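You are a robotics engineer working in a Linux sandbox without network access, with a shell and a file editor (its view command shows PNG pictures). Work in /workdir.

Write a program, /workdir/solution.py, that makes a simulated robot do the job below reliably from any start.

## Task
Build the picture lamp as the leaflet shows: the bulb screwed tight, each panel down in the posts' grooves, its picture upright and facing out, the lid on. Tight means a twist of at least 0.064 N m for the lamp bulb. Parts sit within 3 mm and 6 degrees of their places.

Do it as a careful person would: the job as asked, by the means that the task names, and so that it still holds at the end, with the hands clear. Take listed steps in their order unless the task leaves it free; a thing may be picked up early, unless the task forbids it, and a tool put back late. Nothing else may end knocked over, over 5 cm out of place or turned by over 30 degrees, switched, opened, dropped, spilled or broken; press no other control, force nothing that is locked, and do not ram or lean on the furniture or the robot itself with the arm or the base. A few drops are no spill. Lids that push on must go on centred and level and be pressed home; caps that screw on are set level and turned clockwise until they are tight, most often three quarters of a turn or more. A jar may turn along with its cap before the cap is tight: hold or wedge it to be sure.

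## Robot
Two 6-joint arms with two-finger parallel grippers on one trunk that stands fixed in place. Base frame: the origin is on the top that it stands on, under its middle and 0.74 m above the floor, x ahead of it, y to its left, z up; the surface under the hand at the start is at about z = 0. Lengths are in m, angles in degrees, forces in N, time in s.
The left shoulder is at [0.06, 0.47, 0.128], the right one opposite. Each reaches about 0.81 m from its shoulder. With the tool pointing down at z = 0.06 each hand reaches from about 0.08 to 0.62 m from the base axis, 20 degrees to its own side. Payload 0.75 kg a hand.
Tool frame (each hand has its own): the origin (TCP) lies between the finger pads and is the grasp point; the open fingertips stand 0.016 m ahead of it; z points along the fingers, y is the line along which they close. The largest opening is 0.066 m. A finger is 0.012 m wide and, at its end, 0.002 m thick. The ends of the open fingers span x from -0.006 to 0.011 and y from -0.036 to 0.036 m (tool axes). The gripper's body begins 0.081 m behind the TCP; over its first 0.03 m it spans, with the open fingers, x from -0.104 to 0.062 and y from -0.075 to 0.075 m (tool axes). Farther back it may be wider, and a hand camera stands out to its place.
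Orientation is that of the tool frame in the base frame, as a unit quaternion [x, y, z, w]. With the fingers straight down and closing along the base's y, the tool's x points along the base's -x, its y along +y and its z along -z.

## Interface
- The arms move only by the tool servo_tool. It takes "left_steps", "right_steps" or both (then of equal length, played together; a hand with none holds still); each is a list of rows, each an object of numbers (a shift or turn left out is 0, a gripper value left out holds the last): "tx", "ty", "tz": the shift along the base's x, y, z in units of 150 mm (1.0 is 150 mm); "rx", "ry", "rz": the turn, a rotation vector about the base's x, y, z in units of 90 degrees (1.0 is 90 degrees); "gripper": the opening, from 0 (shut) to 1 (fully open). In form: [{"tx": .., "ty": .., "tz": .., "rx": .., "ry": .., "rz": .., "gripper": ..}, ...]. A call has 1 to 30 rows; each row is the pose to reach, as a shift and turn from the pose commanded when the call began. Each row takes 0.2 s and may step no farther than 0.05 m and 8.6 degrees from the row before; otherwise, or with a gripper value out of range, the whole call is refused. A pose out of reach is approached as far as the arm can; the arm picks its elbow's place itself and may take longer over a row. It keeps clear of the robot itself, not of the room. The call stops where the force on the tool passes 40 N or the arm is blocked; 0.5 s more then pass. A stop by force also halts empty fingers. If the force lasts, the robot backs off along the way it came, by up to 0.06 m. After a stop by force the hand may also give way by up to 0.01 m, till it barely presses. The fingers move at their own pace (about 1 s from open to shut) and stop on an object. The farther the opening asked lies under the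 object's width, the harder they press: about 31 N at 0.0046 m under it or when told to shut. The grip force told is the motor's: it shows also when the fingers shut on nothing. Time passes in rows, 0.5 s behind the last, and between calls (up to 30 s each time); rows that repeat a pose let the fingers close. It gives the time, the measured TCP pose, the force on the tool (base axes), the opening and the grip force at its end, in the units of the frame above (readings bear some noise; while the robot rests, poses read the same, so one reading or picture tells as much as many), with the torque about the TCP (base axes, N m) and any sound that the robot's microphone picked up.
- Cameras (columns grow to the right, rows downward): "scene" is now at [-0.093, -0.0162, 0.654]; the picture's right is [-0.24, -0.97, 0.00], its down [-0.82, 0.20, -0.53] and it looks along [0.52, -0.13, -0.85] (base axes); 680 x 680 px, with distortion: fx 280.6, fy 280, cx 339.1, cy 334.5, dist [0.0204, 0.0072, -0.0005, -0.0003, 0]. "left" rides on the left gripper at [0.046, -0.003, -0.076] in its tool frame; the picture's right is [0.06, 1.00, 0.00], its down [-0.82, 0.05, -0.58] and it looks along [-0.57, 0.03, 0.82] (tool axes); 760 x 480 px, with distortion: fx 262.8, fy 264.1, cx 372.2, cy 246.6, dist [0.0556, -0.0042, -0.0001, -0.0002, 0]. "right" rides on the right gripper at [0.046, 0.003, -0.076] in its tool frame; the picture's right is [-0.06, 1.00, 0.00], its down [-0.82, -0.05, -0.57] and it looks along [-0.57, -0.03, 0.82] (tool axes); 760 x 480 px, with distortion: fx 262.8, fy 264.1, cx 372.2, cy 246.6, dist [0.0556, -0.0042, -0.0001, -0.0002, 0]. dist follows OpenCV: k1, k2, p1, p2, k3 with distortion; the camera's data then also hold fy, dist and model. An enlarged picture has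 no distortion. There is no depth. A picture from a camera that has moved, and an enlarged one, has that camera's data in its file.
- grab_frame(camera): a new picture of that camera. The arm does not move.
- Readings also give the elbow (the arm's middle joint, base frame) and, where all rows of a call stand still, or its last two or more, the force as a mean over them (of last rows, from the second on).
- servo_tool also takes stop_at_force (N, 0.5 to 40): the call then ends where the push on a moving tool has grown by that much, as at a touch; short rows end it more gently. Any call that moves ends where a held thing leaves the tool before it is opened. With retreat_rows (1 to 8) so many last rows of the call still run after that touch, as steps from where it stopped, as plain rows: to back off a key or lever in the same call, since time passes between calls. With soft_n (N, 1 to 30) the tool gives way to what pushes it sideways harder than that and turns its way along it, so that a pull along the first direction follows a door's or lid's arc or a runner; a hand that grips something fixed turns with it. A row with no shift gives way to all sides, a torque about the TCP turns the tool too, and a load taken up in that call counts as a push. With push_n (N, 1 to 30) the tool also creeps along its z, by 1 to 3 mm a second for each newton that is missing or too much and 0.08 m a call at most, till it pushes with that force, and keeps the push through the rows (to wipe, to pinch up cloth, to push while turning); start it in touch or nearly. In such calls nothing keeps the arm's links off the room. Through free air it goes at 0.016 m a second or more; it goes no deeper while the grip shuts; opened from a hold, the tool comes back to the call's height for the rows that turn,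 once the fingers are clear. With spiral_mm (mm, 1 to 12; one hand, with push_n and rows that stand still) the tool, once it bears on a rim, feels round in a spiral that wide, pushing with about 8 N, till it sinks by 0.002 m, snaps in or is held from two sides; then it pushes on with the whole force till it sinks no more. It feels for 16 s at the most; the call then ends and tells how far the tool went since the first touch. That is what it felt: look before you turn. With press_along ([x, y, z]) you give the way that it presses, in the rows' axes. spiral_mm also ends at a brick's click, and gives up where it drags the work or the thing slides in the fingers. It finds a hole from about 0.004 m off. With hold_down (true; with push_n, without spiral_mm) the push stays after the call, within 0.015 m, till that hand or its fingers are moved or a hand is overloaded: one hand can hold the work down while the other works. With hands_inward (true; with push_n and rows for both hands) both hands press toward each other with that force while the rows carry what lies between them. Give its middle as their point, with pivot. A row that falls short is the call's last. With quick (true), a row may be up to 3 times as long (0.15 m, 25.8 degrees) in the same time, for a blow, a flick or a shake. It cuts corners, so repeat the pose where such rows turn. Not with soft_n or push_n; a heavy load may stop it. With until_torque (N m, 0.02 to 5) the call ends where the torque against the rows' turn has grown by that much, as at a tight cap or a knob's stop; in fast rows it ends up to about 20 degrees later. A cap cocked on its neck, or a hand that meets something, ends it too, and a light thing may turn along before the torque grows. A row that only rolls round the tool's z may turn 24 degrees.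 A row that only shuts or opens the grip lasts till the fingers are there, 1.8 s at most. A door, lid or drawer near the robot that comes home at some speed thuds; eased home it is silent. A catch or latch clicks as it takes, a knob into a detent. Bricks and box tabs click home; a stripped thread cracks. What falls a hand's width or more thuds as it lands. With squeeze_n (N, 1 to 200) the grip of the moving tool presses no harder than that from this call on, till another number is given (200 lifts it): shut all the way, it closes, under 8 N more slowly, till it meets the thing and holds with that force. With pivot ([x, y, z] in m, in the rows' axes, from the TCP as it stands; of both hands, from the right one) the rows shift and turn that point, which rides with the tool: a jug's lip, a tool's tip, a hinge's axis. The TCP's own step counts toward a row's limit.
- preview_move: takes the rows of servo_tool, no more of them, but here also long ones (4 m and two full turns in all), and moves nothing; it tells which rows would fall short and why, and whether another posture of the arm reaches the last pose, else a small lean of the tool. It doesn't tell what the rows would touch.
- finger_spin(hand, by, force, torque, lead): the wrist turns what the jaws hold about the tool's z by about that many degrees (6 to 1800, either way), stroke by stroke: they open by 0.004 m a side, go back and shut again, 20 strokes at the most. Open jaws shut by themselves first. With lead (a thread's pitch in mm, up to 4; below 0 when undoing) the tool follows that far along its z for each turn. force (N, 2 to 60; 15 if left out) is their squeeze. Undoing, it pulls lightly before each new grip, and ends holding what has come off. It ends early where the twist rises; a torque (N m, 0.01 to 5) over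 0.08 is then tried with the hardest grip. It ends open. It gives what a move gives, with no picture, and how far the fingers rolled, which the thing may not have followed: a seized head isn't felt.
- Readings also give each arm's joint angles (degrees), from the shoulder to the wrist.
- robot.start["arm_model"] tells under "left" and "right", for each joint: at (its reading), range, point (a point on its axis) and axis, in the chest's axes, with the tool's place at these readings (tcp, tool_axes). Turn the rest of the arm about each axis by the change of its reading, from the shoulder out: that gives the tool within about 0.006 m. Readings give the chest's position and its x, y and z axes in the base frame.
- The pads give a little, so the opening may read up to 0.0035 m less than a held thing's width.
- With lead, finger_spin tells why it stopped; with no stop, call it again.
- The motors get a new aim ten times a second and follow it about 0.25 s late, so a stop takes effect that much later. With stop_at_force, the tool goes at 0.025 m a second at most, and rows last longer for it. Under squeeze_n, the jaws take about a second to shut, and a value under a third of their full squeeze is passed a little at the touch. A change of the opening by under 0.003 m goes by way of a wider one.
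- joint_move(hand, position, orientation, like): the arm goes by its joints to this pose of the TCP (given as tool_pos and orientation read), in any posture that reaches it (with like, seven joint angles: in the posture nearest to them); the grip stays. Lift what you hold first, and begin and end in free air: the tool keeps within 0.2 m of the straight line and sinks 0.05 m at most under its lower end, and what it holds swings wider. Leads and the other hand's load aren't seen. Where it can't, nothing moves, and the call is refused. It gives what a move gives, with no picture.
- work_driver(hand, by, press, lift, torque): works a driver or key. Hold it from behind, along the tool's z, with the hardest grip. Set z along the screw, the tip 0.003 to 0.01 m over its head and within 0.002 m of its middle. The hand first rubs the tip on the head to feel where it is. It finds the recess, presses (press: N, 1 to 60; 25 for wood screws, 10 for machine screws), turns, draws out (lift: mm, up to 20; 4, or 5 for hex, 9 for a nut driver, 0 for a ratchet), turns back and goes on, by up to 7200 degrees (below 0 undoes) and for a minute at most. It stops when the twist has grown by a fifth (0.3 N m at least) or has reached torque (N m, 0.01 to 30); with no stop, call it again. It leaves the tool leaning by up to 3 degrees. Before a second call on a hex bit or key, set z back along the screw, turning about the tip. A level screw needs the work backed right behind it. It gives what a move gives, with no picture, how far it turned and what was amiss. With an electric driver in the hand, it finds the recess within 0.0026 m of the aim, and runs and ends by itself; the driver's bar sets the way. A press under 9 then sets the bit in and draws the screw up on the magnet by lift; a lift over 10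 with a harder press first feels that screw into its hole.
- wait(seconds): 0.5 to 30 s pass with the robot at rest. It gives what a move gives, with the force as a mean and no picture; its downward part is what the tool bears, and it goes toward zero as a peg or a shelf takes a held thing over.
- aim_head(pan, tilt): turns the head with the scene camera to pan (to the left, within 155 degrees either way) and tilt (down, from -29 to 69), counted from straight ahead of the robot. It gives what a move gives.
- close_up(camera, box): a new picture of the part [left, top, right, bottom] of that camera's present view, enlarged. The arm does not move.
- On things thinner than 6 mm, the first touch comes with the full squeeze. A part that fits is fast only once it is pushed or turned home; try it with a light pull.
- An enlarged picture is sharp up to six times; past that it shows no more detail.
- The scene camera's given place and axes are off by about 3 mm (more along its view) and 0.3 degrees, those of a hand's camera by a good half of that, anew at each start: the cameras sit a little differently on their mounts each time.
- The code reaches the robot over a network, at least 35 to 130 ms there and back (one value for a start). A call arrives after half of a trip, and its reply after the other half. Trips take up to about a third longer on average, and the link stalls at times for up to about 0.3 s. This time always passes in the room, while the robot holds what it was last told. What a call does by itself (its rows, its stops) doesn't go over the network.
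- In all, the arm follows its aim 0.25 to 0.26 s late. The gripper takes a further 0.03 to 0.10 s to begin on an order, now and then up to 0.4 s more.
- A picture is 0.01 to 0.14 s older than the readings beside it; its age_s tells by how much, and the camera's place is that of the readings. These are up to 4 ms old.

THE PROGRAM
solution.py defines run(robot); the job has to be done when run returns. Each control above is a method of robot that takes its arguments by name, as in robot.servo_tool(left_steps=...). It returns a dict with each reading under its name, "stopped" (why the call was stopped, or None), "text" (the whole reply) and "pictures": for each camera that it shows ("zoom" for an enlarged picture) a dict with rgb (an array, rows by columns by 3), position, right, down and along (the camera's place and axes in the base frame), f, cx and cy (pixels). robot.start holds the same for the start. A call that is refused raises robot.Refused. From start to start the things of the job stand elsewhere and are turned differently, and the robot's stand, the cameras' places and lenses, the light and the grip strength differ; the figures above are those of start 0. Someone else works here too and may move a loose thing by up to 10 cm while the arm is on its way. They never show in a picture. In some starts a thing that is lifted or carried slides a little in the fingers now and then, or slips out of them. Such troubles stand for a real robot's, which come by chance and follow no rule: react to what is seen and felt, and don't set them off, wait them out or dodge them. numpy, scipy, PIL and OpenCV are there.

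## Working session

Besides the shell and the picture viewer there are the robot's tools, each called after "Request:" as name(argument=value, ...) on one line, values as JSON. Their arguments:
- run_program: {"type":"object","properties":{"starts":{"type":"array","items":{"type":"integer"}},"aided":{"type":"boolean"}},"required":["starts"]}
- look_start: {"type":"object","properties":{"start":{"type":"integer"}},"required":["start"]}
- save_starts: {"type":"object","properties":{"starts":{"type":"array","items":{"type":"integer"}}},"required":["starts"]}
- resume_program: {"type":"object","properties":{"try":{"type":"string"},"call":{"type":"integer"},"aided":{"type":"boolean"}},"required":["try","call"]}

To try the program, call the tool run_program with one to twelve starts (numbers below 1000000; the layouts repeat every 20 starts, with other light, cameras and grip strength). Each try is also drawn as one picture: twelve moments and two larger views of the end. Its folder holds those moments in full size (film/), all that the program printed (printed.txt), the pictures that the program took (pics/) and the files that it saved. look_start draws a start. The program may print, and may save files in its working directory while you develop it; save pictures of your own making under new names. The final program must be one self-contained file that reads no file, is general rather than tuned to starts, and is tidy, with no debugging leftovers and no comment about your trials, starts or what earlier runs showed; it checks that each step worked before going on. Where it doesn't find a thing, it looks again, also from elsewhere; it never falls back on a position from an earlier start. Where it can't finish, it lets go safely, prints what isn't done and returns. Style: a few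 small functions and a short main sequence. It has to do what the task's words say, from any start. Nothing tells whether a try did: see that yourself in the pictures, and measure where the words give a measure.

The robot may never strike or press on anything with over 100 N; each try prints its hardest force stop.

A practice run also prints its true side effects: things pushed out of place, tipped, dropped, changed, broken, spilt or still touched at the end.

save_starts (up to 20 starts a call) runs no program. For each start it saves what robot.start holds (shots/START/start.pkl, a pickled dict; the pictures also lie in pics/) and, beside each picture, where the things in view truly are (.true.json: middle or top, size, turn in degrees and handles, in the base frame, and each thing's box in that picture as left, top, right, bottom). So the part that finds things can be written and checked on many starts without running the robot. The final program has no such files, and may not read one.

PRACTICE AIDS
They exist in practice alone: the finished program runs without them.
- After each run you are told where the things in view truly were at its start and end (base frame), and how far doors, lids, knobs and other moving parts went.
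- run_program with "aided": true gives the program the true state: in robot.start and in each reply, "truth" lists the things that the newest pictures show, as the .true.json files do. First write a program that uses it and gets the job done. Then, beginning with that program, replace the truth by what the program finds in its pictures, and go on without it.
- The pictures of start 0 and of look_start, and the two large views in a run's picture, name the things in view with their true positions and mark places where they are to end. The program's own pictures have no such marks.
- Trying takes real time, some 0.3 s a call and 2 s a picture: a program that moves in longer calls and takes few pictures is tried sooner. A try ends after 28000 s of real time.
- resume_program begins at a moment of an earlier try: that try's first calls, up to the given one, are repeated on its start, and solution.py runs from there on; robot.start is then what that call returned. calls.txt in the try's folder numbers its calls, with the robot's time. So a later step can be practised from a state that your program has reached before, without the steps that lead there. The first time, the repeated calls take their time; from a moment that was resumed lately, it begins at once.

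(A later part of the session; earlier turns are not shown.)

```bash
cd /workdir && sed -n 520,980p solution.py
```

```text
        errors = self.errors
        return self.backward(inverse(motion(errors[6:12])) @ pose @ inverse(motion(errors[12:]))) - errors[:6]

    def room(self, joints):
        """The angle left to the nearest joint limit, a stretched elbow or a straight wrist."""
        if np.isnan(joints).any():
            return -1.0
        return min(*(joints - self.limits[:, 0]), *(self.limits[:, 1] - joints),
                   joints[ELBOW] - 27 * DEG, joints[WRIST] - 12 * DEG, 110 * DEG - abs(joints[TWIST]))

    @staticmethod
    def lag(joints):
        """How far each joint sags under the arm's weight, and how far friction keeps it behind."""
        shoulder, elbow = joints[SHOULDER], joints[ELBOW]
        lever = length(UPPER_ARM) * np.sin(shoulder + BEND) + FOREARM * np.sin(shoulder + elbow)
        return (np.radians([0, 3.35 * lever - 0.25, 0.43, 0, 0, 0]),
                np.radians([0.15, 1.8 * lever + 0.33, 0.48, 0.18, 0.2, 0.2]))

    def read(self, reply):
        pose = shift(*reply[self.side + "_tool_pos"])
        pose[:3, :3] = Rotation.from_quat(reply[self.side + "_orientation"]).as_matrix()
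        joints = self.backward(pose)
        if self.joints is not None:
            keep = np.r_[np.ones(12), np.full(6, np.exp(-length(joints - self.joints) / 2))]
            self.errors, self.doubt = self.errors * keep, self.doubt * np.outer(keep, keep)
            self.doubt[12:, 12:] += LOCAL_ERROR * (1.01 - keep[-1] ** 2)
        self.joints, self.gap = joints, reply[self.side + "_finger_gap"]
        return reply

    def restate(self, joints):
        """Goes to these joint angles by an absolute order, after which the commanded pose is known."""
        self.aim, self.way = joints - self.lag(joints)[0], np.zeros(6)
        pose = self.forward(self.aim)
        self.read(self.robot.joint_move(hand=self.side, position=pose[:3, 3].tolist(),
                                        orientation=Rotation.from_matrix(pose[:3, :3]).as_quat().tolist()))

    def send(self, aims, gap=None, **options):
        """Plays rows of commanded joint angles."""
        for first in range(0, len(aims), 30):
            batch, start = aims[first:first + 30], self.forward(self.aim)
            rows = [dict(zip(ROW_KEYS, (offset(self.forward(aim), start) / ROW_UNITS).tolist())) for aim in batch]
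            if gap is not None:
                rows[0]["gripper"] = float(min(gap / WIDEST, 1))
            reply = self.read(self.robot.servo_tool(**{self.side + "_steps": rows}, **options))
            self.aim = batch[-1]
            if reply["stopped"]:
                self.aim = self.joints
                raise Trouble(f"the {self.side} arm was stopped: {reply['stopped']}")

    def follow(self, path, gap=None, rest=True):
        """Leads each joint along the path by its lag; at rest, no joint is left straining against friction."""
        aims, last = [], self.joints
        for joints in path:
            sag, friction = self.lag(joints)
            self.way = np.clip(self.way + (joints - last) / (0.15 * DEG), -1, 1)
            aims.append(joints - sag + friction * self.way)
            last = joints
        if rest:
            aims += [aims[-1]] * 2 + [last - sag]
            self.way = np.zeros(6)
        self.send(aims, gap)

    def line(self, goal, step):
        """Joint angles along the straight way to the goal."""
        start = self.pose()
        way = offset(goal, start)
        count = int(max(length(way[:3]) / step, length(way[3:]) / (5 * DEG))) + 1
        path = [self.joints_for(about(shift(*start[:3, 3]), way * share) @ start)
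                for share in np.arange(1, count + 1) / count]
        if min(map(self.room, path)) < -4 * DEG:
            raise Trouble(f"the {self.side} arm does not reach there")
        path = np.unwrap([self.joints, *path], axis=0)[1:]
        return list(np.clip(path, *(self.limits + [DEG, -DEG]).T))

    def swing(self, start, end):
        """Joint angles from start to end, evenly and with a soft beginning and end."""
        poses = [self.forward(joints) for joints in np.linspace(start, end, 9)]
        ways = np.array([offset(b, a) for a, b in zip(poses, poses[1:])])
        count = int(8 * max(length(ways[:, :3]).max() / 0.03, length(ways[:, 3:]).max() / (7 * DEG))) + 1
        steps = np.cumsum([0.4] + [1] * count + [0.4])
        return [start + (end - start) * share for share in steps / steps[-1]]

    def above(self, pose, level=OVER_PARTS):
        """The pose, raised till the hand and its load are over the level, and leaning as the reach needs."""
        corners = np.vstack([body.corners() for body in self.hand(pose, 0)])
        lowest = corners[:, 2].min()
        pivot = shift(*corners[corners[:, 2] < lowest + 0.02, :2].mean(0), lowest)
        axis = np.cross(pose[:3, 3] - self.shoulder, UP)
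        for lean in np.arange(15) * 3 * DEG:
            raised = shift(z=max(0, level - lowest)) @ about(pivot, np.r_[0, 0, 0, axis / length(axis) * lean]) @ pose
            if self.joints_for(raised)[ELBOW] > 38 * DEG:
                break
        return raised

    def hand(self, pose, gap):
        """The bodies of the hand at this pose, and its load."""
        return [Body("palm", PALM, pose), *self.fingers(pose, gap), *self.load(pose)]

    def clearance(self, pose, gap, points):
        near = points[length(points - pose[:3, 3]) < 0.22]
        return min(body.shape.distances(carry(inverse(body.pose), near)).min(initial=1)
                   for body in self.hand(pose, gap))

    def move(self, goal, step=0.012, gap=None):
        self.follow(self.line(goal, step), gap)

    def routes(self, start, end):
        """Ways from start to end: low or over the leaflets, with the wrist's roll on the way, first or last."""
        high = [self.joints_for(self.above(self.pose(joints), OVER_CARDS)) for joints in (start, end)]
        for first, last in [(start, end), high] if min(map(self.room, high)) > 0 else [(start, end)]:
            roll = np.eye(6)[ROLL] * (last - first)
            for between in (first, first + roll, last - roll):
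                stops = [start, first, between, last, end]
                legs = [self.swing(a, b) for a, b in zip(stops, stops[1:]) if length(b - a) > 1e-3]
                yield sum(legs, []) or [end]

    def travel(self, goal, gap=None):
        """Goes up, and to the pose above the goal by a way that keeps clear of the trunk and the leaflets."""
        up, end = self.line(self.above(self.pose()), 0.02), self.joints_for(self.above(goal))
        if self.room(end) < -4 * DEG:
            raise Trouble(f"the {self.side} arm does not reach there")
        end = np.clip(end, *(self.limits + [2 * DEG, -2 * DEG]).T)

        def clear(path):
            return min(self.clearance(self.pose(joints), gap or self.gap, self.obstacles) for joints in path)

        enough = min(0.03, clear([up[-1], end]) - 2 * MM)
        route = max(self.routes(up[-1], end), key=lambda path: min(enough, clear(path)))
        self.follow(up, rest=False)
        self.follow(route, gap)
        if abs(self.joints - end).max() > 2 * DEG:
            self.restate(end)

    def rest(self):
        if length(offset(self.home, self.pose())[:3]) > 0.05:
            self.travel(self.home)

    def grip(self, gap, **options):
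        self.send([self.aim] * 2, gap, **options)

    def fingers(self, pose=None, gap=None):
        pose, gap = self.pose() if pose is None else pose, self.gap if gap is None else gap
        return [Body("finger", FINGER, pose @ np.diag([1, side, 1, 1]) @ shift(y=gap / 2), 1.5 * MM)
                for side in (1, -1)]

    def load(self, pose=None):
        """What the fingers hold, in the base frame."""
        return [self.held.at((self.pose() if pose is None else pose) @ self.held.pose)] if self.held else []

    def look(self, bodies, reach):
        """An enlarged picture of the bodies from this hand's camera."""
        self.lens.pose = self.pose() @ self.mount
        points = self.lens.outline(bodies, self.fingers())[0]
        if len(points) == 0:
            raise Trouble(f"the {bodies[0].name} is out of sight")
        window = self.lens.crop(points, reach)
        low = np.rint(self.lens.centre - window.centre).astype(int)
        box = np.r_[low, low + window.size].tolist()
        view = View(self.robot.close_up(camera=self.side, box=box)["pictures"]["zoom"])
        view.pose = self.lens.pose
        return view

    def pose_doubt(self):
        """How the true pose hangs on the errors, and its covariance, in the tool's axes."""
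        back = inverse(self.pose())
        slopes = np.array([six_of(back @ self.pose(errors=self.errors + 1e-5 * axis)) for axis in np.eye(18)]).T / 1e-5
        return slopes, slopes @ self.doubt @ slopes.T

    def learn(self, fit, doubt):
        """Takes the hand's share of a seeming motion as its error; gives the share of the things seen."""
        before, gain = self.pose(), self.doubt @ self.pose_doubt()[0].T @ inverse(doubt)
        self.errors = self.errors + gain @ six_of(inverse(motion(fit.six)))
        self.doubt = self.doubt - gain @ (doubt - inverse(inverse(doubt) + fit.knowledge)) @ gain.T
        return self.pose() @ inverse(before) @ fit.move

    def sight(self, bodies, others, doubt, colours=()):
        """Fits the bodies in a new picture; their doubt is given in the tool's axes."""
        blur = np.sqrt(recast(doubt, self.pose(), bodies[0].pose).diagonal()[:2].max())
        best = None
        for wide, enough in ((1, 0.68), (2, 0.55), (4, 0)):
            reach = min(np.clip(3 * blur, 6 * MM, 0.04) * (1 + wide) / 2, 0.06)
            view = self.look(bodies, reach / 2)
            if colours:
                view.keep_to(colours, self.table)
            tries = 120 if wide > 1 else 16 if reach < 0.012 else 40
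            fit = view.fit(bodies, [*others, *self.fingers()], self.pose(), wide ** 2 * doubt, reach, tries)
            if best is None or fit.found > max(best.found + 0.05, 0.55):
                best = fit
            if best.found > enough:
                break
        if best.found < 0.45:
            raise Missing(f"the {bodies[0].name} is not where it was expected")
        return best

    def grooves(self, post, others):
        """The post's pose, turned about its axis till its grooves lie as a new picture shows them."""
        view, others = self.look([post], 0.015), [*others, *self.fingers()]
        seen, _ = view.match([[post.at(post.pose @ pose)] for pose in around(np.eye(4), 36)], 0.015, others)
        expected = shift(*offset(seen.pose, post.pose)[:3]) @ post.pose
        poses = [pose @ quarter for pose in (seen.pose, expected) for quarter in around(np.eye(4))]
        fits = [view.refine([post.at(pose)], others, pose, spread(1, 1), np.zeros(6), 4) for pose in poses]
        proofs = [(fit.found - 0.45) * fit.points for fit in fits]
        yaw = yaw_of(inverse(post.pose) @ poses[np.argmax(proofs)])
        return post.pose @ turn(z=yaw if max(proofs) > 0 else 0)

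    def check_load(self):
        """Makes sure that the part is still held, and sees how it sits in the fingers; gives its seeming pose."""
        kind = self.held.shape
        if not kind.width / 4 < self.gap < kind.width + 4 * MM:
            name, self.held = self.held.name, None
            raise Trouble(f"the {name} is not in the fingers")
        rays = self.held.corners() - self.mount[:3, 3]
        ray = max(rays, key=lambda ray: ray[0] / ray[2])  # to the corner that shows farthest out
        foot_shows = kind is not PANEL or ray[2] > rays[:, 2].mean()
        six = self.sight(self.load(), [], spread([2, 0.5, 2], np.multiply(kind.play, [1, foot_shows, 1]))).six
        self.held.pose = seeming = motion(six) @ self.held.pose
        if kind is PANEL and six[2] < 0:  # edge-on, a sliver of its face makes it look thicker and so nearer
            self.held.pose = shift(*ray / ray[2] * -six[2]) @ seeming
        return seeming

    def without_elbow(self, goal):
        """The joint angles that bring the load nearest to the goal with the elbow as it is."""
        joints, free = self.joints.copy(), np.delete(np.eye(6), ELBOW, axis=0)
        weights = np.array([1, 1, 1, 0.01, 0.01, 0.1])
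        for _ in range(3):
            here = self.pose(joints) @ self.held.pose
            slopes = np.array([offset(self.pose(joints + 1e-5 * axis) @ self.held.pose, here) for axis in free]) / 1e-5
            joints += np.linalg.lstsq((slopes * weights).T, offset(goal, here) * weights, rcond=None)[0] @ free
        return joints

    def hover(self, goal, height):
        """Brings the load to where a turn of the shoulder alone lowers it by height onto the goal."""
        joints = self.joints_for(goal @ inverse(self.held.pose))
        if self.room(joints) < -4 * DEG:
            raise Trouble(f"the {self.side} arm does not reach there")
        joints[SHOULDER] -= height / length(goal[:2, 3] - self.shoulder[:2])
        self.move(self.pose(joints))

    def dip(self, goal, slack):
        """Lines the load up with the light joints, then lowers it just past the goal with the shoulder."""
        for _ in range(5):
            wanted = self.without_elbow(goal)
            dipped = np.where(np.arange(6) == SHOULDER, wanted, self.joints)
            miss = offset(goal, self.pose(dipped) @ self.held.pose)
            if length([*miss[:2], 0.04 * miss[5]]) < slack:
                break
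            sag, friction = self.lag(self.joints)
            aim = self.joints + wanted - dipped - sag
            self.send([aim + friction * np.clip((wanted - dipped) / (0.08 * DEG), -1, 1)] * 3 + [aim])
        way = np.eye(6)[SHOULDER] * (self.without_elbow(goal) - self.joints + 0.5 * DEG)
        self.follow([self.joints + way * share for share in (0.25, 0.5, 0.75, 1)])


# ---------------------------------------------------------------- finding the parts

AREA, CELL = np.array([[0.0, -0.48], [0.58, 0.48]]), 4 * MM
GRID = np.stack(np.meshgrid(*(np.arange(*ends, CELL) for ends in AREA.T), 0.0, indexing="ij"), -1)[:, :, 0]


def overview(robot, zoom=4):
    """The work area as one picture, put together from enlarged parts of the scene camera's view."""
    whole = robot.grab_frame(camera="scene")["pictures"]["scene"]
    plain, side = View(whole), len(whole["rgb"]) // zoom
    pixels = np.clip(plain.project(block(*AREA.T, (0, 0.06))), 0, plain.size)
    low, high = pixels.min(0), pixels.max(0)
    focal, centre = zoom * whole["f"], zoom * (plain.centre - low)
    rgb = np.zeros((*np.int32(zoom * (high - low))[::-1], 3), np.uint8)
    for left, top in itertools.product(*(np.linspace(a, b - side, int((b - a) / (side - 8)) + 1).astype(int).tolist()
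                                         for a, b in zip(low, high))):
        tile = robot.close_up(camera="scene", box=[left, top, left + side, top + side])["pictures"]["zoom"]
        scale = focal / tile["f"]
        place = np.c_[scale * np.eye(2), centre - scale * np.array([tile["cx"], tile["cy"]])]
        cv2.warpAffine(np.uint8(tile["rgb"]), place, rgb.shape[1::-1], rgb, borderMode=cv2.BORDER_TRANSPARENT)
    return View(dict(whole, rgb=rgb, f=focal, fy=focal, cx=centre[0], cy=centre[1], dist=None))


class Survey:
    """Searches a view of the table: places by their colours first, then poses by their edges."""

    def __init__(self, view):
        self.view = view
        table = wood_tint(self.sample(view.tints(), GRID))
        self.colours = np.uint8(np.argmin([*view.unlikeness(table).values()], axis=0))

    def sample(self, picture, points):
        pixels = np.clip(np.rint(self.view.project(points)), 0, self.view.size - 1).astype(int)
        return picture[pixels[..., 1], pixels[..., 0]]

    def has(self, colour, points):
        return self.sample(self.colours, points) == list(COLOURS).index(colour)

    def likeness(self, name, places, attitude):
        """How well the colours suit the part, standing so at these places."""
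        kind, colour = PARTS[name]

        def share(wanted, points):
            return self.has(wanted, places[..., None, :] + carry(attitude, points * MM)).mean(-1)

        air = kind.air[abs(kind.air[:, :2] @ attitude[2, :2]) < 12]
        alone = 1 - np.maximum(share(colour, air), 0.7 * share("white", air))
        return share(colour, kind.skin) * alone * (share(*kind.badge) if kind.badge else 1)

    def suits(self, bodies):
        """How well the colours and the edges suit these bodies together."""
        points, normals = self.view.outline(bodies)
        miss, clear = self.view.edges_near(self.view.project(points), normals, 2)
        panels = [self.has(PARTS[body.name][1], carry(body.pose, PANEL.skin * MM)).mean()
                  for body in bodies if body.shape is PANEL]
        return np.mean(clear * (abs(miss) < 2)) + sum(panels)

    def places(self, name, attitudes, count=5):
        """The likeliest places of the part in one of these attitudes."""
        kind, colour = PARTS[name]
        cards = sum(self.cards(), np.zeros(GRID.shape[:2], np.uint8))
        places = GRID[cv2.erode(cards, np.ones((7, 7))) == 0]
        places = places[self.has(colour, places[:, None] + carry(attitudes[0], kind.skin[::5] * MM)).mean(-1) > 0.1]
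        some = attitudes[::len(attitudes) // 13 + 1]
        score = np.max([self.likeness(name, places, attitude) for attitude in some], axis=0)
        for _ in range(count):
            if score.max(initial=0) > 0.2:
                yield places[score.argmax()]
                score[length(places - places[score.argmax()]) < 0.025] = 0

    def claim(self, body):
        """Marks the body's pixels as explained."""
        for piece in body.shape.pieces:
            hull = cv2.convexHull(np.int32(self.view.project(carry(body.pose, piece))))
            cv2.fillConvexPoly(self.colours, hull, len(COLOURS))
            cv2.polylines(self.colours, [hull], True, len(COLOURS), 5)

    def find(self, name, fallen=False, doubted=()):
        """The part, among what is not yet explained; None if it does not show. Doubted poses come last."""
        kind, finds = PARTS[name][0], []
        for attitudes in [kind.standing, kind.lying] if fallen and kind.lying else [kind.standing]:
            for place in self.places(name, attitudes, 3 if kind is POST else 5):
                body, found = self.view.match([[part(name, shift(*place) @ pose)] for pose in attitudes], 0.01)
                score = found * self.likeness(name, np.zeros(3), body.pose)
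                if score > (0.45 if name == "white panel" else 0.33):
                    finds.append((score * 0.7 ** body.count_in(doubted), body))
        if not finds:
            return None
        best = max(finds, key=lambda find: find[0])[1]
        self.claim(best)
        return self.facing(best) if kind is PANEL else best

    def facing(self, panel):
        """The panel, turned so that its x points the way its picture faces: that side is darker in the middle."""
        patches = [block((0,), ys, range(40, 61, 2)) * MM for ys in (range(-8, 9), (-27, -26, 26, 27))]
        middle, rim = (np.median(self.sample(self.view.rgb, carry(panel.pose, patch)).sum(1)) for patch in patches)
        front_seen = carry(inverse(panel.pose), self.view.pose[:3, 3])[0] > 0
        return panel if front_seen == (middle < 0.85 * rim) else panel.at(panel.pose @ turn(z=np.pi))

    def free_room(self, leaving, staying):
        """For each cell of the table, the distance to the nearest thing other than the bodies that will leave."""
        leaving = [Body(body.name, body.shape, body.pose, 3 * MM) for body in leaving]
        free = self.has("table", GRID) | ~self.view.shows(GRID.reshape(-1, 3), leaving).reshape(GRID.shape[:2])
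        for corner in np.vstack([NOTHING, *(body.corners() for body in staying)]):
            free &= length(GRID[..., :2] - corner[:2]) > 8 * MM
        return CELL * cv2.distanceTransform(cv2.medianBlur(np.uint8(free), 3), cv2.DIST_L2, 5)

    def cards(self):
        """For each large white patch, which is a leaflet standing on the table, the cells in it."""
        white = cv2.morphologyEx(np.uint8(self.has("white", GRID)), cv2.MORPH_OPEN, np.ones((3, 3)))
        outlines = cv2.findContours(white, cv2.RETR_EXTERNAL, cv2.CHAIN_APPROX_SIMPLE)[0]
        return [cv2.fillConvexPoly(0 * white, cv2.convexHull(outline), 1)
                for outline in outlines if cv2.contourArea(outline) * CELL ** 2 > 0.005]

    def fences(self):
        """Points on fences around the leaflets. One that shows its print leans back."""
        for card in self.cards():
            rim = GRID[card > cv2.erode(card, np.ones((3, 3)), borderValue=0)]
            lean = 0.2 if self.has("red", GRID[card > 0]).mean() > 0.04 else 0
            for height in (0.04, 0.08, 0.12, 0.16, 0.2):
                yield rim + height * np.array([lean, 0, 1])


# ---------------------------------------------------------------- the bench

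RESTING = spread([2, 2, 0.3], [0.1, 0.1, 1])
SURVEYED = spread([4, 4, 2], [1, 1, 2])
NEARBY = spread(1.5, 0.6)
SEATED = spread([0.25, 0.25, 0.9], [0.5, 0.5, 1])
Plan = collections.namedtuple("Plan", "cost arm grip goal")


class Bench:
    """The two arms, the lamp as far as it is built, and the parts that are still loose."""

    def __init__(self, robot):
        self.robot, self.arms = robot, [Arm(robot, side) for side in ("left", "right")]
        self.arm, self.place = None, None  # the arm at work, and the lamp's pose
        self.built, self.pending = [part("base", np.eye(4))], None  # seated or on its way, in the lamp's frame
        self.loose, self.doubted, self.room = [], [], None
        self.screwed, self.twists = 0.0, []  # how far the bulb was turned, and against what twists

    def lamp(self, place=None):
        return [body.at((self.place if place is None else place) @ body.pose) for body in self.built]

    def seats(self, kind):
        return [body.pose for body in self.built if body.shape is kind]

    def at_hand(self, name):
        """The leftmost loose part of this name among those that gave the least trouble; None if there is none."""
        return min((body for body in self.loose if body.name == name), default=None,
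                   key=lambda body: (body.count_in(self.doubted), -body.pose[1, 3]))

    def beside(self, body):
        """All parts but this one."""
        return [other for other in self.loose + self.lamp()[body.shape is BASE:] if other is not body]

    def views(self):
        """Views of the table: from the head, then from either hand."""
        for arm in self.arms:
            arm.rest()
        for pan, tilt in ((0, 62), (25, 50)):
            self.robot.aim_head(pan=pan, tilt=tilt)
            yield overview(self.robot)
        for arm in self.arms:
            arm.travel(shift(0.25, 0.35 * arm.shoulder[1], 0.31) @ DOWN)
            view = View(self.robot.grab_frame(camera=arm.side)["pictures"][arm.side])
            view.pose = arm.pose() @ arm.mount
            arm.rest()
            yield view

    def find_lamp(self, survey):
        if len(self.built) == 1:
            base = survey.find("base")
            if base or self.place is None:
                return base and base.pose
        choices = [self.lamp(self.place @ turn(z=yaw)) for yaw in np.radians(range(-45, 45, 3))]
        base, found = survey.view.match(choices, 0.13)
        if len(self.built) > 2:
            places = [base.pose @ quarter for quarter in around(np.eye(4))]
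            place = max(places, key=lambda place: round(survey.suits(self.lamp(place)), 2))
            base, found = survey.view.match([self.lamp(place)], 0.01)
        if found < 0.4:
            return None
        for body in self.lamp(base.pose):
            survey.claim(body)
        return base.pose

    def survey(self, needed=()):
        """Finds the lamp and the loose parts anew, and looks on from elsewhere till it and the needed ones show."""
        missing, again = ["base", "lid", *PANELS, *["post"] * 4, "bulb"], self.place is not None
        for body in self.built + [arm.held for arm in self.arms if arm.held]:
            missing.remove(body.name)
        self.loose, seen = [], False
        for number, view in enumerate(self.views()):
            survey = Survey(view)
            place = self.find_lamp(survey)
            for body in self.loose:
                survey.claim(body)
            for name in list(missing):
                if body := survey.find(name, again, self.doubted):
                    self.loose.append(body)
                    missing.remove(name)
            if place is not None and not seen:
                self.place, seen = shift(*place[:2, 3]) @ turn(z=yaw_of(place)), True
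                self.room = survey.free_room(self.lamp(), self.loose)
            if number == 0:
                for arm in self.arms:
```

```bash
cd /workdir && sed -n 980,1430p solution.py
```

```text
                for arm in self.arms:
                    arm.obstacles = np.vstack([TRUNK.corners(), *survey.fences()])
            if seen and all(map(self.at_hand, needed)):
                return
        lost = next(name for name in needed if not self.at_hand(name)) if seen else "base"
        raise Trouble(f"the {lost} is nowhere to be seen")

    def sight_lamp(self, arm, others=()):
        """Sees where the lamp is, and with that where the hand truly is."""
        doubt = arm.pose_doubt()[1] + recast(RESTING, self.place, arm.pose())
        fit = arm.sight(self.lamp(), [*others, *arm.load()], doubt)
        self.place = arm.learn(fit, doubt) @ self.place

    def inspect(self, arm, others=(), turns=(0, -30, 30, -60, 60)):
        """Looks at the lamp aslant, from the arm's own side or turned from there by one of these degrees."""
        x, y = self.place[:2, 3] - arm.shoulder[:2]
        poses = [arm.above(shift(*self.place[:2, 3], height) @ turn(z=yaw) @ DOWN @ shift(0.08))
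                 for height in (0.18, 0.245) for yaw in np.arctan2(y, x) + np.radians(turns)]
        arm.travel(min(poses, key=lambda pose: max(0.6, awkwardness(arm, pose, WIDEST))), WIDEST)
        self.sight_lamp(arm, others)

    def call(self, arm):
        """Gives the middle of the table to this arm. A new arm first learns its errors from the lamp."""
        for other in self.arms:
            if other is not arm:
                other.rest()
        self.arm = arm
        if not arm.sighted:
            self.inspect(arm)
            self.inspect(arm, turns=np.sign(arm.shoulder[1]) * np.array([80, 50, -50, -80]))
            arm.sighted = True

    def plan(self, body, goals, grips=None):
        """The hand, the grip and the index of the goal with which the body is best carried; None if there is none."""
        kind, plans = body.shape, []
        points = np.vstack([NOTHING, *(other.corners() for other in self.beside(body))])
        for arm, grip in itertools.product(self.arms, grips or grips_for(body)):
            start = body.pose @ grip
            cost = 35 * (1 + start[2, 2])
            if kind is PANEL:  # where it leans toward the hand's camera, its top hides its foot
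                cost += max(25 * grip[2, 0], -2 * grip[2, 0])
            cost += sum(awkwardness(arm, shift(z=height) @ start, kind.opening, points) for height in (0, 0.045))
            for index, goal in enumerate(goals):
                if cost < min((plan.cost for plan in plans), default=np.inf):
                    ends = [shift(z=height) @ goal @ grip for height in (0, kind.depth + 0.01)]
                    plans.append(Plan(cost + sum(awkwardness(arm, end, kind.opening, points) for end in ends),
                                      arm, grip, index))
        return min((plan for plan in plans if plan.cost < np.inf), key=lambda plan: plan.cost, default=None)

    def cost(self, bodies, goals):
        """What it costs to bring each of the bodies to its goal."""
        plans = [self.plan(body, [goal]) for body, goal in zip(bodies, goals) if body]
        return sum(plan.cost if plan else 1000 for plan in plans)

    def panels_cost(self, place, first):
        return self.cost(map(self.at_hand, PANELS), [place @ seat for seat in around(first)])

    def posts_cost(self, place):
        posts = sorted((body for body in self.loose if body.shape is POST), key=lambda body: body.pose[1, 3])
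        return self.cost(posts, sorted((place @ seat for seat in around(SEATS[POST])), key=lambda goal: goal[1, 3]))

    def spots(self, yaw):
        """The two best places for a lamp turned so, by the room there and the arms' reach, with their costs."""
        places = GRID[self.room > 0.055]

        def points(local):
            return places[:, None] + carry(turn(z=yaw), local * MM)

        def span(local):
            return np.max([length(points(local) - arm.shoulder * [1, 1, 0]).max(1) for arm in self.arms], axis=0)

        cells = np.rint((points(block(*[np.linspace(-54, 54, 7)] * 2, (0,)))[..., :2] - AREA[0]) / CELL).astype(int)
        room = self.room[tuple(np.clip(cells, 0, np.array(self.room.shape) - 1).T)].min(0)
        cramp = (np.maximum(0.022 - room, 0) / 0.006) ** 2 + 100 * (room < 7 * MM)
        strains = [(0.13 - length(points(ring(45, 0, 8))).min(1)) / 0.015,
                   (span(ring(41.5, 0, 4)) - 0.5) / 0.02, (span(square(40, 0)) - 0.53) / 0.02]
        costs = cramp + (np.maximum(strains, 0) ** 2).sum(0) / 2
        for _ in range(min(2, len(places))):
            best = costs.argmin()
            yield costs[best], shift(*places[best]) @ turn(z=yaw)
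            costs[length(places - places[best]) < 0.03] += 1000

    def work_spot(self):
        """The free place at which the arms best reach the lamp's corners and sides, clear of the trunk."""
        spots = sorted((spot for yaw in range(0, 90, 15) for spot in self.spots(yaw * DEG)), key=lambda spot: spot[0])
        least, best = np.inf, self.place
        for cost, place in spots:
            if cost < least:
                cost += self.posts_cost(place) + min(self.panels_cost(place, first) for first in around(SEATS[PANEL]))
                if cost < least:
                    least, best = cost, place
        return best


def grips_on(height, yaws, leans=(0, -12, 12, -22, 22, -32, 32), back=0):
    """Poses of the tool, in a part's frame, with the pads' middle line through its axis at that height."""
    return [shift(z=height) @ turn(z=yaw) @ DOWN @ turn(y=lean * DEG) @ shift(-2.5 * MM, 0, -back)
            for lean in leans for yaw in yaws]


def grips_for(body):
    """The ways to hold the body. One that has fallen over is taken aslant, with the very tips of the fingers."""
    kind = body.shape
    if tilt_of(body.pose) < 45 * DEG:
        return grips_on(kind.grip, kind.grips)
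    level = np.arctan2(body.pose[2, 1], body.pose[2, 0])
    level = level if kind is BULB else level - wrap(level, QUARTER)
    return grips_on(kind.grip - 5 * MM, (level, level + np.pi), (50, 56, 62, 68), 0.02 - kind.width / 2)


def awkwardness(arm, pose, gap, parts=NOTHING):
    """What it costs to have the hand at this pose: near the arm's limits, points of parts, or tall things."""
    room = arm.room(arm.joints_for(pose))
    if room <= 0:
        return np.inf
    clear = min(arm.clearance(pose, gap, parts), carry(pose, PALM.corners)[:, 2].min())
    shares = np.array([room / (20 * DEG), clear / 0.02, arm.clearance(pose, gap, arm.obstacles) / 0.035])
    return np.maximum(0, 1 - shares) ** 2 @ [2, 3, 3] if shares.min() > 0 else np.inf


# ---------------------------------------------------------------- handling

def locate(bench, arm, body, doubt):
    """Sees where the body is, by its own colours, before it is picked up."""
    others = bench.beside(body) + ([Body("rack", RACK, body.pose)] if body.shape is PANEL else [])
    colours = [PARTS[body.name][1], *(body.shape.badge or ())[:1]]
    body.pose = arm.sight([body], others, doubt, colours).move @ body.pose


def approach(bench, arm, body, grip):
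    """Brings the open hand high over the body and looks at it."""
    pose = body.pose @ grip
    if body.shape is PANEL:  # from straight above, only its edge would show
        pose = min((pose @ shift(y=side) for side in (-0.045, 0.045)), key=lambda aside: abs(aside[0, 3] - 0.25))
    arm.travel(shift(z=0.05) @ pose, min(WIDEST, body.shape.width + 0.04))
    if body.shape is POST:
        body.pose = arm.grooves(body, bench.beside(body))
    locate(bench, arm, body, arm.pose_doubt()[1] + recast(SURVEYED, body.pose, arm.pose()))


def pick(bench, arm, body, grip):
    """Looks at the body from near by, grips it and lifts it clear."""
    kind = body.shape
    arm.move(shift(z=0.045) @ body.pose @ grip, gap=kind.opening)
    locate(bench, arm, body, recast(NEARBY, body.pose, arm.pose()))
    for _ in range(3):
        arm.move(body.pose @ grip, 7 * MM)
        if length(offset(body.pose @ grip, arm.pose())[:3] * [1, 1, 0.5]) < 1.5 * MM:
            break
    arm.grip(0)
    if not max(kind.width / 4, kind.width - 4 * MM) < arm.gap < kind.width + 2 * MM:
        raise Trouble(f"the fingers did not get the {body.name}")
    miss = six_of(inverse(arm.pose()) @ body.pose @ grip)
    arm.held, arm.source = body.at(motion(miss * [1, 0, 1, 0, 1, 0]) @ inverse(grip)), body.pose
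    bench.loose = [other for other in bench.loose if other is not body]
    arm.follow(arm.line(shift(z=0.035) @ arm.pose(), 8 * MM), rest=False)


def take(bench, body, goals, grips=None):
    """Takes the body up with the hand and grip that suit one of the goals; gives that plan."""
    bench.doubted.append(body)
    for _ in range(2):
        plan, expected = bench.plan(body, goals, grips), body.pose
        if plan is None:
            raise Trouble(f"no hand can bring the {body.name} to its place")
        bench.call(plan.arm)
        approach(bench, plan.arm, body, plan.grip)
        if length(offset(body.pose, expected)[3:]) < 15 * DEG:
            break
    pick(bench, plan.arm, body, plan.grip)
    bench.doubted.pop()
    return plan


def lower(arm, goal, height, step):
    """Lowers the load to this height over the goal; gives the height at which it stays."""
    arm.move(shift(z=height) @ goal @ inverse(arm.held.pose), step)
    return arm.load()[0].pose[2, 3] - goal[2, 3]


def release(arm):
    """Takes the strain off the arm, opens the fingers and draws them up."""
    arm.follow([arm.joints])
    arm.grip(arm.held.shape.opening)
    arm.held = None
    arm.follow(arm.line(shift(z=0.035) @ arm.pose(), 8 * MM), rest=False)


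def set_down(arm, goal):
    """Stands the load at the goal and lets go; gives the pose in which it was left."""
    arm.travel(goal @ inverse(arm.held.pose))
    with contextlib.suppress(Missing):
        arm.check_load()
    lower(arm, goal, 0.025, 0.015)
    lower(arm, goal, -6 * MM, 4 * MM)
    pose = arm.load()[0].pose
    release(arm)
    return pose


def line_up(bench, arm, mouth):
    """Carries the load over the mouth of its seat by sight. The lid hides the lamp, so it looks from beside it."""
    kind, pose = arm.held.shape, bench.place @ mouth @ inverse(arm.held.pose)
    if kind is LID:
        pose = min((arm.above(pose @ shift(-0.015, side)) for side in (-0.115, 0.115)),
                   key=lambda pose: awkwardness(arm, pose, arm.gap))
    arm.travel(pose)
    arm.check_load()
    bench.sight_lamp(arm)
    if kind is LID:
        arm.travel(bench.place @ mouth @ inverse(arm.held.pose))
    arm.hover(bench.place @ mouth, 0.013 if kind is PANEL else 0.008)
    seeming = arm.check_load()
    if kind is not LID:
        bench.sight_lamp(arm)
    return seeming


def has_swung(bench, arm, before):
    """Sees whether the load has swung about the fingertips, as a panel does that catches with one corner."""
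    view, others = arm.look(arm.load(), 0.01), bench.lamp() + arm.fingers()
    swings = {angle: about(shift(z=0.012), [0, 0, 0, 0, angle * DEG, 0]) for angle in range(-24, 25)}

    def score(angle):
        body = arm.held.at(arm.pose() @ swings[angle] @ before)
        fit = view.refine([body], others, arm.pose(), spread(0.4, 0.3), np.zeros(6), 6)
        return fit.found + fit.weakest - 0.25 * (abs(angle) > 2)

    best = max(swings, key=score)
    if abs(best) > 2:
        arm.held.pose = swings[best] @ arm.held.pose
    return abs(best) > 2


def insert(bench, arm, seat):
    """Lowers the load into its seat. Where it sticks, it is lifted and aimed anew, at last a little aside."""
    name, kind = arm.held.name, arm.held.shape
    bench.pending = part(name, seat)
    for aside in [(0, 0)] * 3 + list(ring(1.2 * MM, 0, 4)[:, :2]):
        mouth = seat @ shift(*aside, kind.depth)
        seeming = line_up(bench, arm, mouth)
        arm.dip(bench.place @ mouth, 0.6 * MM if kind is PANEL else 0.9 * MM)
        height = lower(arm, bench.place @ seat, kind.depth - 0.013, 3 * MM)
        if kind is PANEL and has_swung(bench, arm, seeming) or height > max(kind.depth / 2, kind.depth - 8 * MM):
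            continue
        for enough in (3 * MM, 0.015):
            height = lower(arm, bench.place @ seat, -6 * MM, 5 * MM)
            if height < enough:
                return release(arm)
    raise Trouble(f"the {name} does not go in")


def settle(bench, arm):
    """Looks whether the pending part sits in its seat. If so it counts as built; if it shows askew, as loose."""
    body = part(bench.pending.name, bench.place @ bench.pending.pose, 3 * MM)
    bench.call(arm)
    bench.inspect(arm, [body])
    body.pose = bench.place @ bench.pending.pose
    try:
        fit = arm.sight([body], bench.lamp(), recast(SEATED, body.pose, arm.pose()))
    except Missing:
        return False
    pose = fit.move @ body.pose
    height = pose[2, 3] - body.pose[2, 3]
    if height < -5 * MM or body.shape is PANEL and fit.found < 0.68:
        return False
    bench.loose = [other for other in bench.loose if length(other.middle() - body.middle()) > 0.025]
    if height > 4 * MM or tilt_of(pose) > (2.5 if body.shape is LID else 5) * DEG:
        bench.loose.append(body.at(pose))
        return False
    bench.built, bench.pending = [*bench.built, bench.pending], None
    return True


def fetch(bench, name, seats):
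    """Has a hand hold the part; gives the arm and the handiest of these seats."""
    goals = [bench.place @ seat for seat in seats]
    for arm in bench.arms:
        if arm.held:
            costs = [awkwardness(arm, goal @ inverse(arm.held.pose), arm.gap) for goal in goals]
            if min(costs) < 6:
                return arm, seats[np.argmin(costs)]
            set_down(arm, arm.source)
    if not bench.at_hand(name):
        bench.survey([name])
    if not bench.plan(bench.at_hand(name), goals):
        set_out(bench, 0.03)
    plan = take(bench, bench.at_hand(name), [bench.place @ seat for seat in seats])
    return plan.arm, seats[plan.goal]


def build_in(bench, name, seats):
    """Puts the part into one of these seats, unless an earlier attempt has left it there, and sees that it sits."""
    if bench.pending and not any(arm.held for arm in bench.arms) and settle(bench, bench.arm):
        return
    arm, seat = fetch(bench, name, seats)
    insert(bench, arm, seat)
    if not settle(bench, arm):
        raise Trouble(f"the {name} does not sit right")


# ---------------------------------------------------------------- the steps

STROKE_ROWS, STROKE_STEP = 26, 6 * DEG
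PITCH, LOOSE_TURNS = 2.9 * MM, 800 * DEG
WRIST_STIFFNESS, TIGHT_TWIST = 10.4, 0.12  # N m per radian; N m beyond the twist of the free run
ATTEMPTS = 4


def set_out(bench, slack=0.01):
    """Stands the base where both arms can work on it, unless it is within slack of that place."""
    spot = bench.work_spot()
    goals = [spot @ pose for pose in around(np.eye(4))]
    if min(length(offset(goal, bench.place) * [1, 1, 0, 0, 0, 0.06]) for goal in goals) < slack:
        return
    height = max([BASE.grip] + [seat[2, 3] + BULB.grip for seat in bench.seats(BULB)])
    plan = take(bench, bench.lamp()[0], goals, grips_on(height, BASE.grips))
    pose = set_down(plan.arm, goals[plan.goal])
    bench.place = shift(*pose[:2, 3]) @ turn(z=yaw_of(pose))
    bench.inspect(plan.arm)


def stroke(bench, arm, path):
    """Turns the gripped bulb along the path, pressing the base onto the table; tells whether the twist has risen."""
    sag, friction = arm.lag(arm.joints)
    press = np.eye(6)[SHOULDER] * (friction + 0.8 * DEG) + np.eye(6)[ELBOW] * 0.6 * DEG
    aims = list(np.array(path) - path[0] + arm.joints - sag + press)[1:]
    rows = len(aims) // 2 if bench.screwed < LOOSE_TURNS else 2
    for first in range(0, len(aims), rows):
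        arm.send(aims[first:first + rows])
        bench.screwed += rows * STROKE_STEP
        bench.twists.append((arm.aim - arm.joints)[ROLL] * WRIST_STIFFNESS)
        if min(bench.twists[-2:]) > np.median(bench.twists[:16]) + TIGHT_TWIST:
            return True
    return False


def screw_tight(bench):
    """Turns the bulb clockwise, stroke by stroke, till it is tight; then sees that it has gone all the way down."""
    arm, bulb = bench.arm, bench.built[1]

    def poses(first):
        axis = shift(*(bench.place @ bulb.pose)[:3, 3])
        return [axis @ grip for grip in grips_on(BULB.grip, first - STROKE_STEP * np.arange(STROKE_ROWS + 1), [0])]

    start = min(np.radians(range(-180, 180, 15)),
                key=lambda yaw: sum(awkwardness(arm, pose, BULB.opening) for pose in poses(yaw)) - np.sin(yaw))
    arm.travel(poses(start)[0], BULB.opening)
    for _ in range(12):
        bench.sight_lamp(arm)
        arm.move(poses(start)[0])
        arm.grip(0)
        if arm.gap < BULB.width - 4 * MM:
            raise Trouble("the fingers did not get the bulb")
        path = [arm.joints_for(pose) for pose in poses(start)]
        tight = stroke(bench, arm, path)
        arm.follow([arm.joints])
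        arm.grip(BULB.opening)
        bulb.pose = shift(z=max(TIGHT_BULB[2, 3], SEATS[BULB][2, 3] - PITCH * bench.screwed / (2 * np.pi)))
        if tight:
            return check_bulb(bench, arm)
        arm.follow([joints for joints in path[::-1] if joints[ROLL] < arm.joints[ROLL]] or path[:1])
    raise Trouble("the bulb does not come tight")


def check_bulb(bench, arm):
    """A bulb that is cocked in its thread would be tight too, but it would stand high."""
    bench.inspect(arm)
    base, bulb = bench.lamp()[0], part("bulb", bench.place @ TIGHT_BULB)
    pose = arm.sight([bulb], [base], recast(SEATED, bulb.pose, arm.pose())).move @ bulb.pose
    if pose[2, 3] > bulb.pose[2, 3] + 4 * MM:
        raise Trouble("the bulb is stuck above its seat")
    bench.built[1].pose = TIGHT_BULB


def stand_post(bench):
    """Stands a post in the leftmost free hole, its grooves toward its neighbours."""
    free = [seat for seat in around(SEATS[POST]) if not any(np.allclose(seat, other) for other in bench.seats(POST))]
    post = bench.at_hand("post")
    upright = post and tilt_of(post.pose) < 45 * DEG and not bench.pending
    build_in(bench, "post", [max(free, key=lambda seat: (bench.place @ seat)[1, 3])] if upright else free)


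def slide_panel(bench, index):
    """Slides a panel in. The first one takes the side that suits all four best; the others follow it."""
    if index:
        seats = [around(bench.seats(PANEL)[0])[index]]
    elif bench.arm.held:
        seats = around(SEATS[PANEL])
    else:
        seats = [min(around(SEATS[PANEL]), key=lambda first: bench.panels_cost(bench.place, first))]
    build_in(bench, PANELS[index], seats)


def look_over(bench):
    """Brings the hands up and to rest, and looks over the table."""
    for arm in bench.arms:
        if arm.held and arm.gap < arm.held.shape.width / 4:
            arm.held = None
        if arm.aim is None:
            arm.restate(arm.joints_for(arm.above(arm.pose(), OVER_CARDS + 0.02)))
        else:
            arm.grip(None if arm.held else min(WIDEST, arm.gap + 0.012))
            arm.travel(arm.pose())
            arm.restate(arm.joints)
        if arm.held and arm.held.shape is BASE:
            set_down(arm, arm.source)
    bench.survey(["bulb", "post", *PANELS, "lid"] if bench.place is None else [])


def persist(bench, step):
    """Tries the step, after each failure from a new look at the table; tells whether it was done."""
    for attempt in range(ATTEMPTS):
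        try:
            if attempt and step is not look_over:
                look_over(bench)
            step(bench)
            return True
        except (Trouble, bench.robot.Refused) as trouble:
            print("Trouble:", trouble)
    return False


def clear_hands(bench):
    """Puts back what is still held and takes the hands away."""
    for arm in bench.arms:
        if arm.held:
            set_down(arm, arm.source)
        elif arm.gap < WIDEST - 0.012:
            arm.grip(arm.gap + 0.012)
        arm.rest()


STEPS = [("finding the parts", look_over),
         ("setting out the base", set_out),
         ("setting the bulb in", lambda bench: build_in(bench, "bulb", around(SEATS[BULB], 12))),
         ("screwing the bulb tight", screw_tight),
         *((f"post {number}", stand_post) for number in (1, 2, 3, 4)),
         *((f"the {name}", functools.partial(slide_panel, index=index)) for index, name in enumerate(PANELS)),
         ("the lid", lambda bench: build_in(bench, "lid", around(SEATS[LID])))]


def run(robot):
    bench = Bench(robot)
    left = list(STEPS)
    while left and persist(bench, left[0][1]):
        left.pop(0)
    persist(bench, clear_hands)
    print("Not done: " + ", ".join(label for label, _ in left) if left else "The lamp is built.")
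```

```bash
cd /workdir && cp solution.py good2.py
```

```text
(no output)
```

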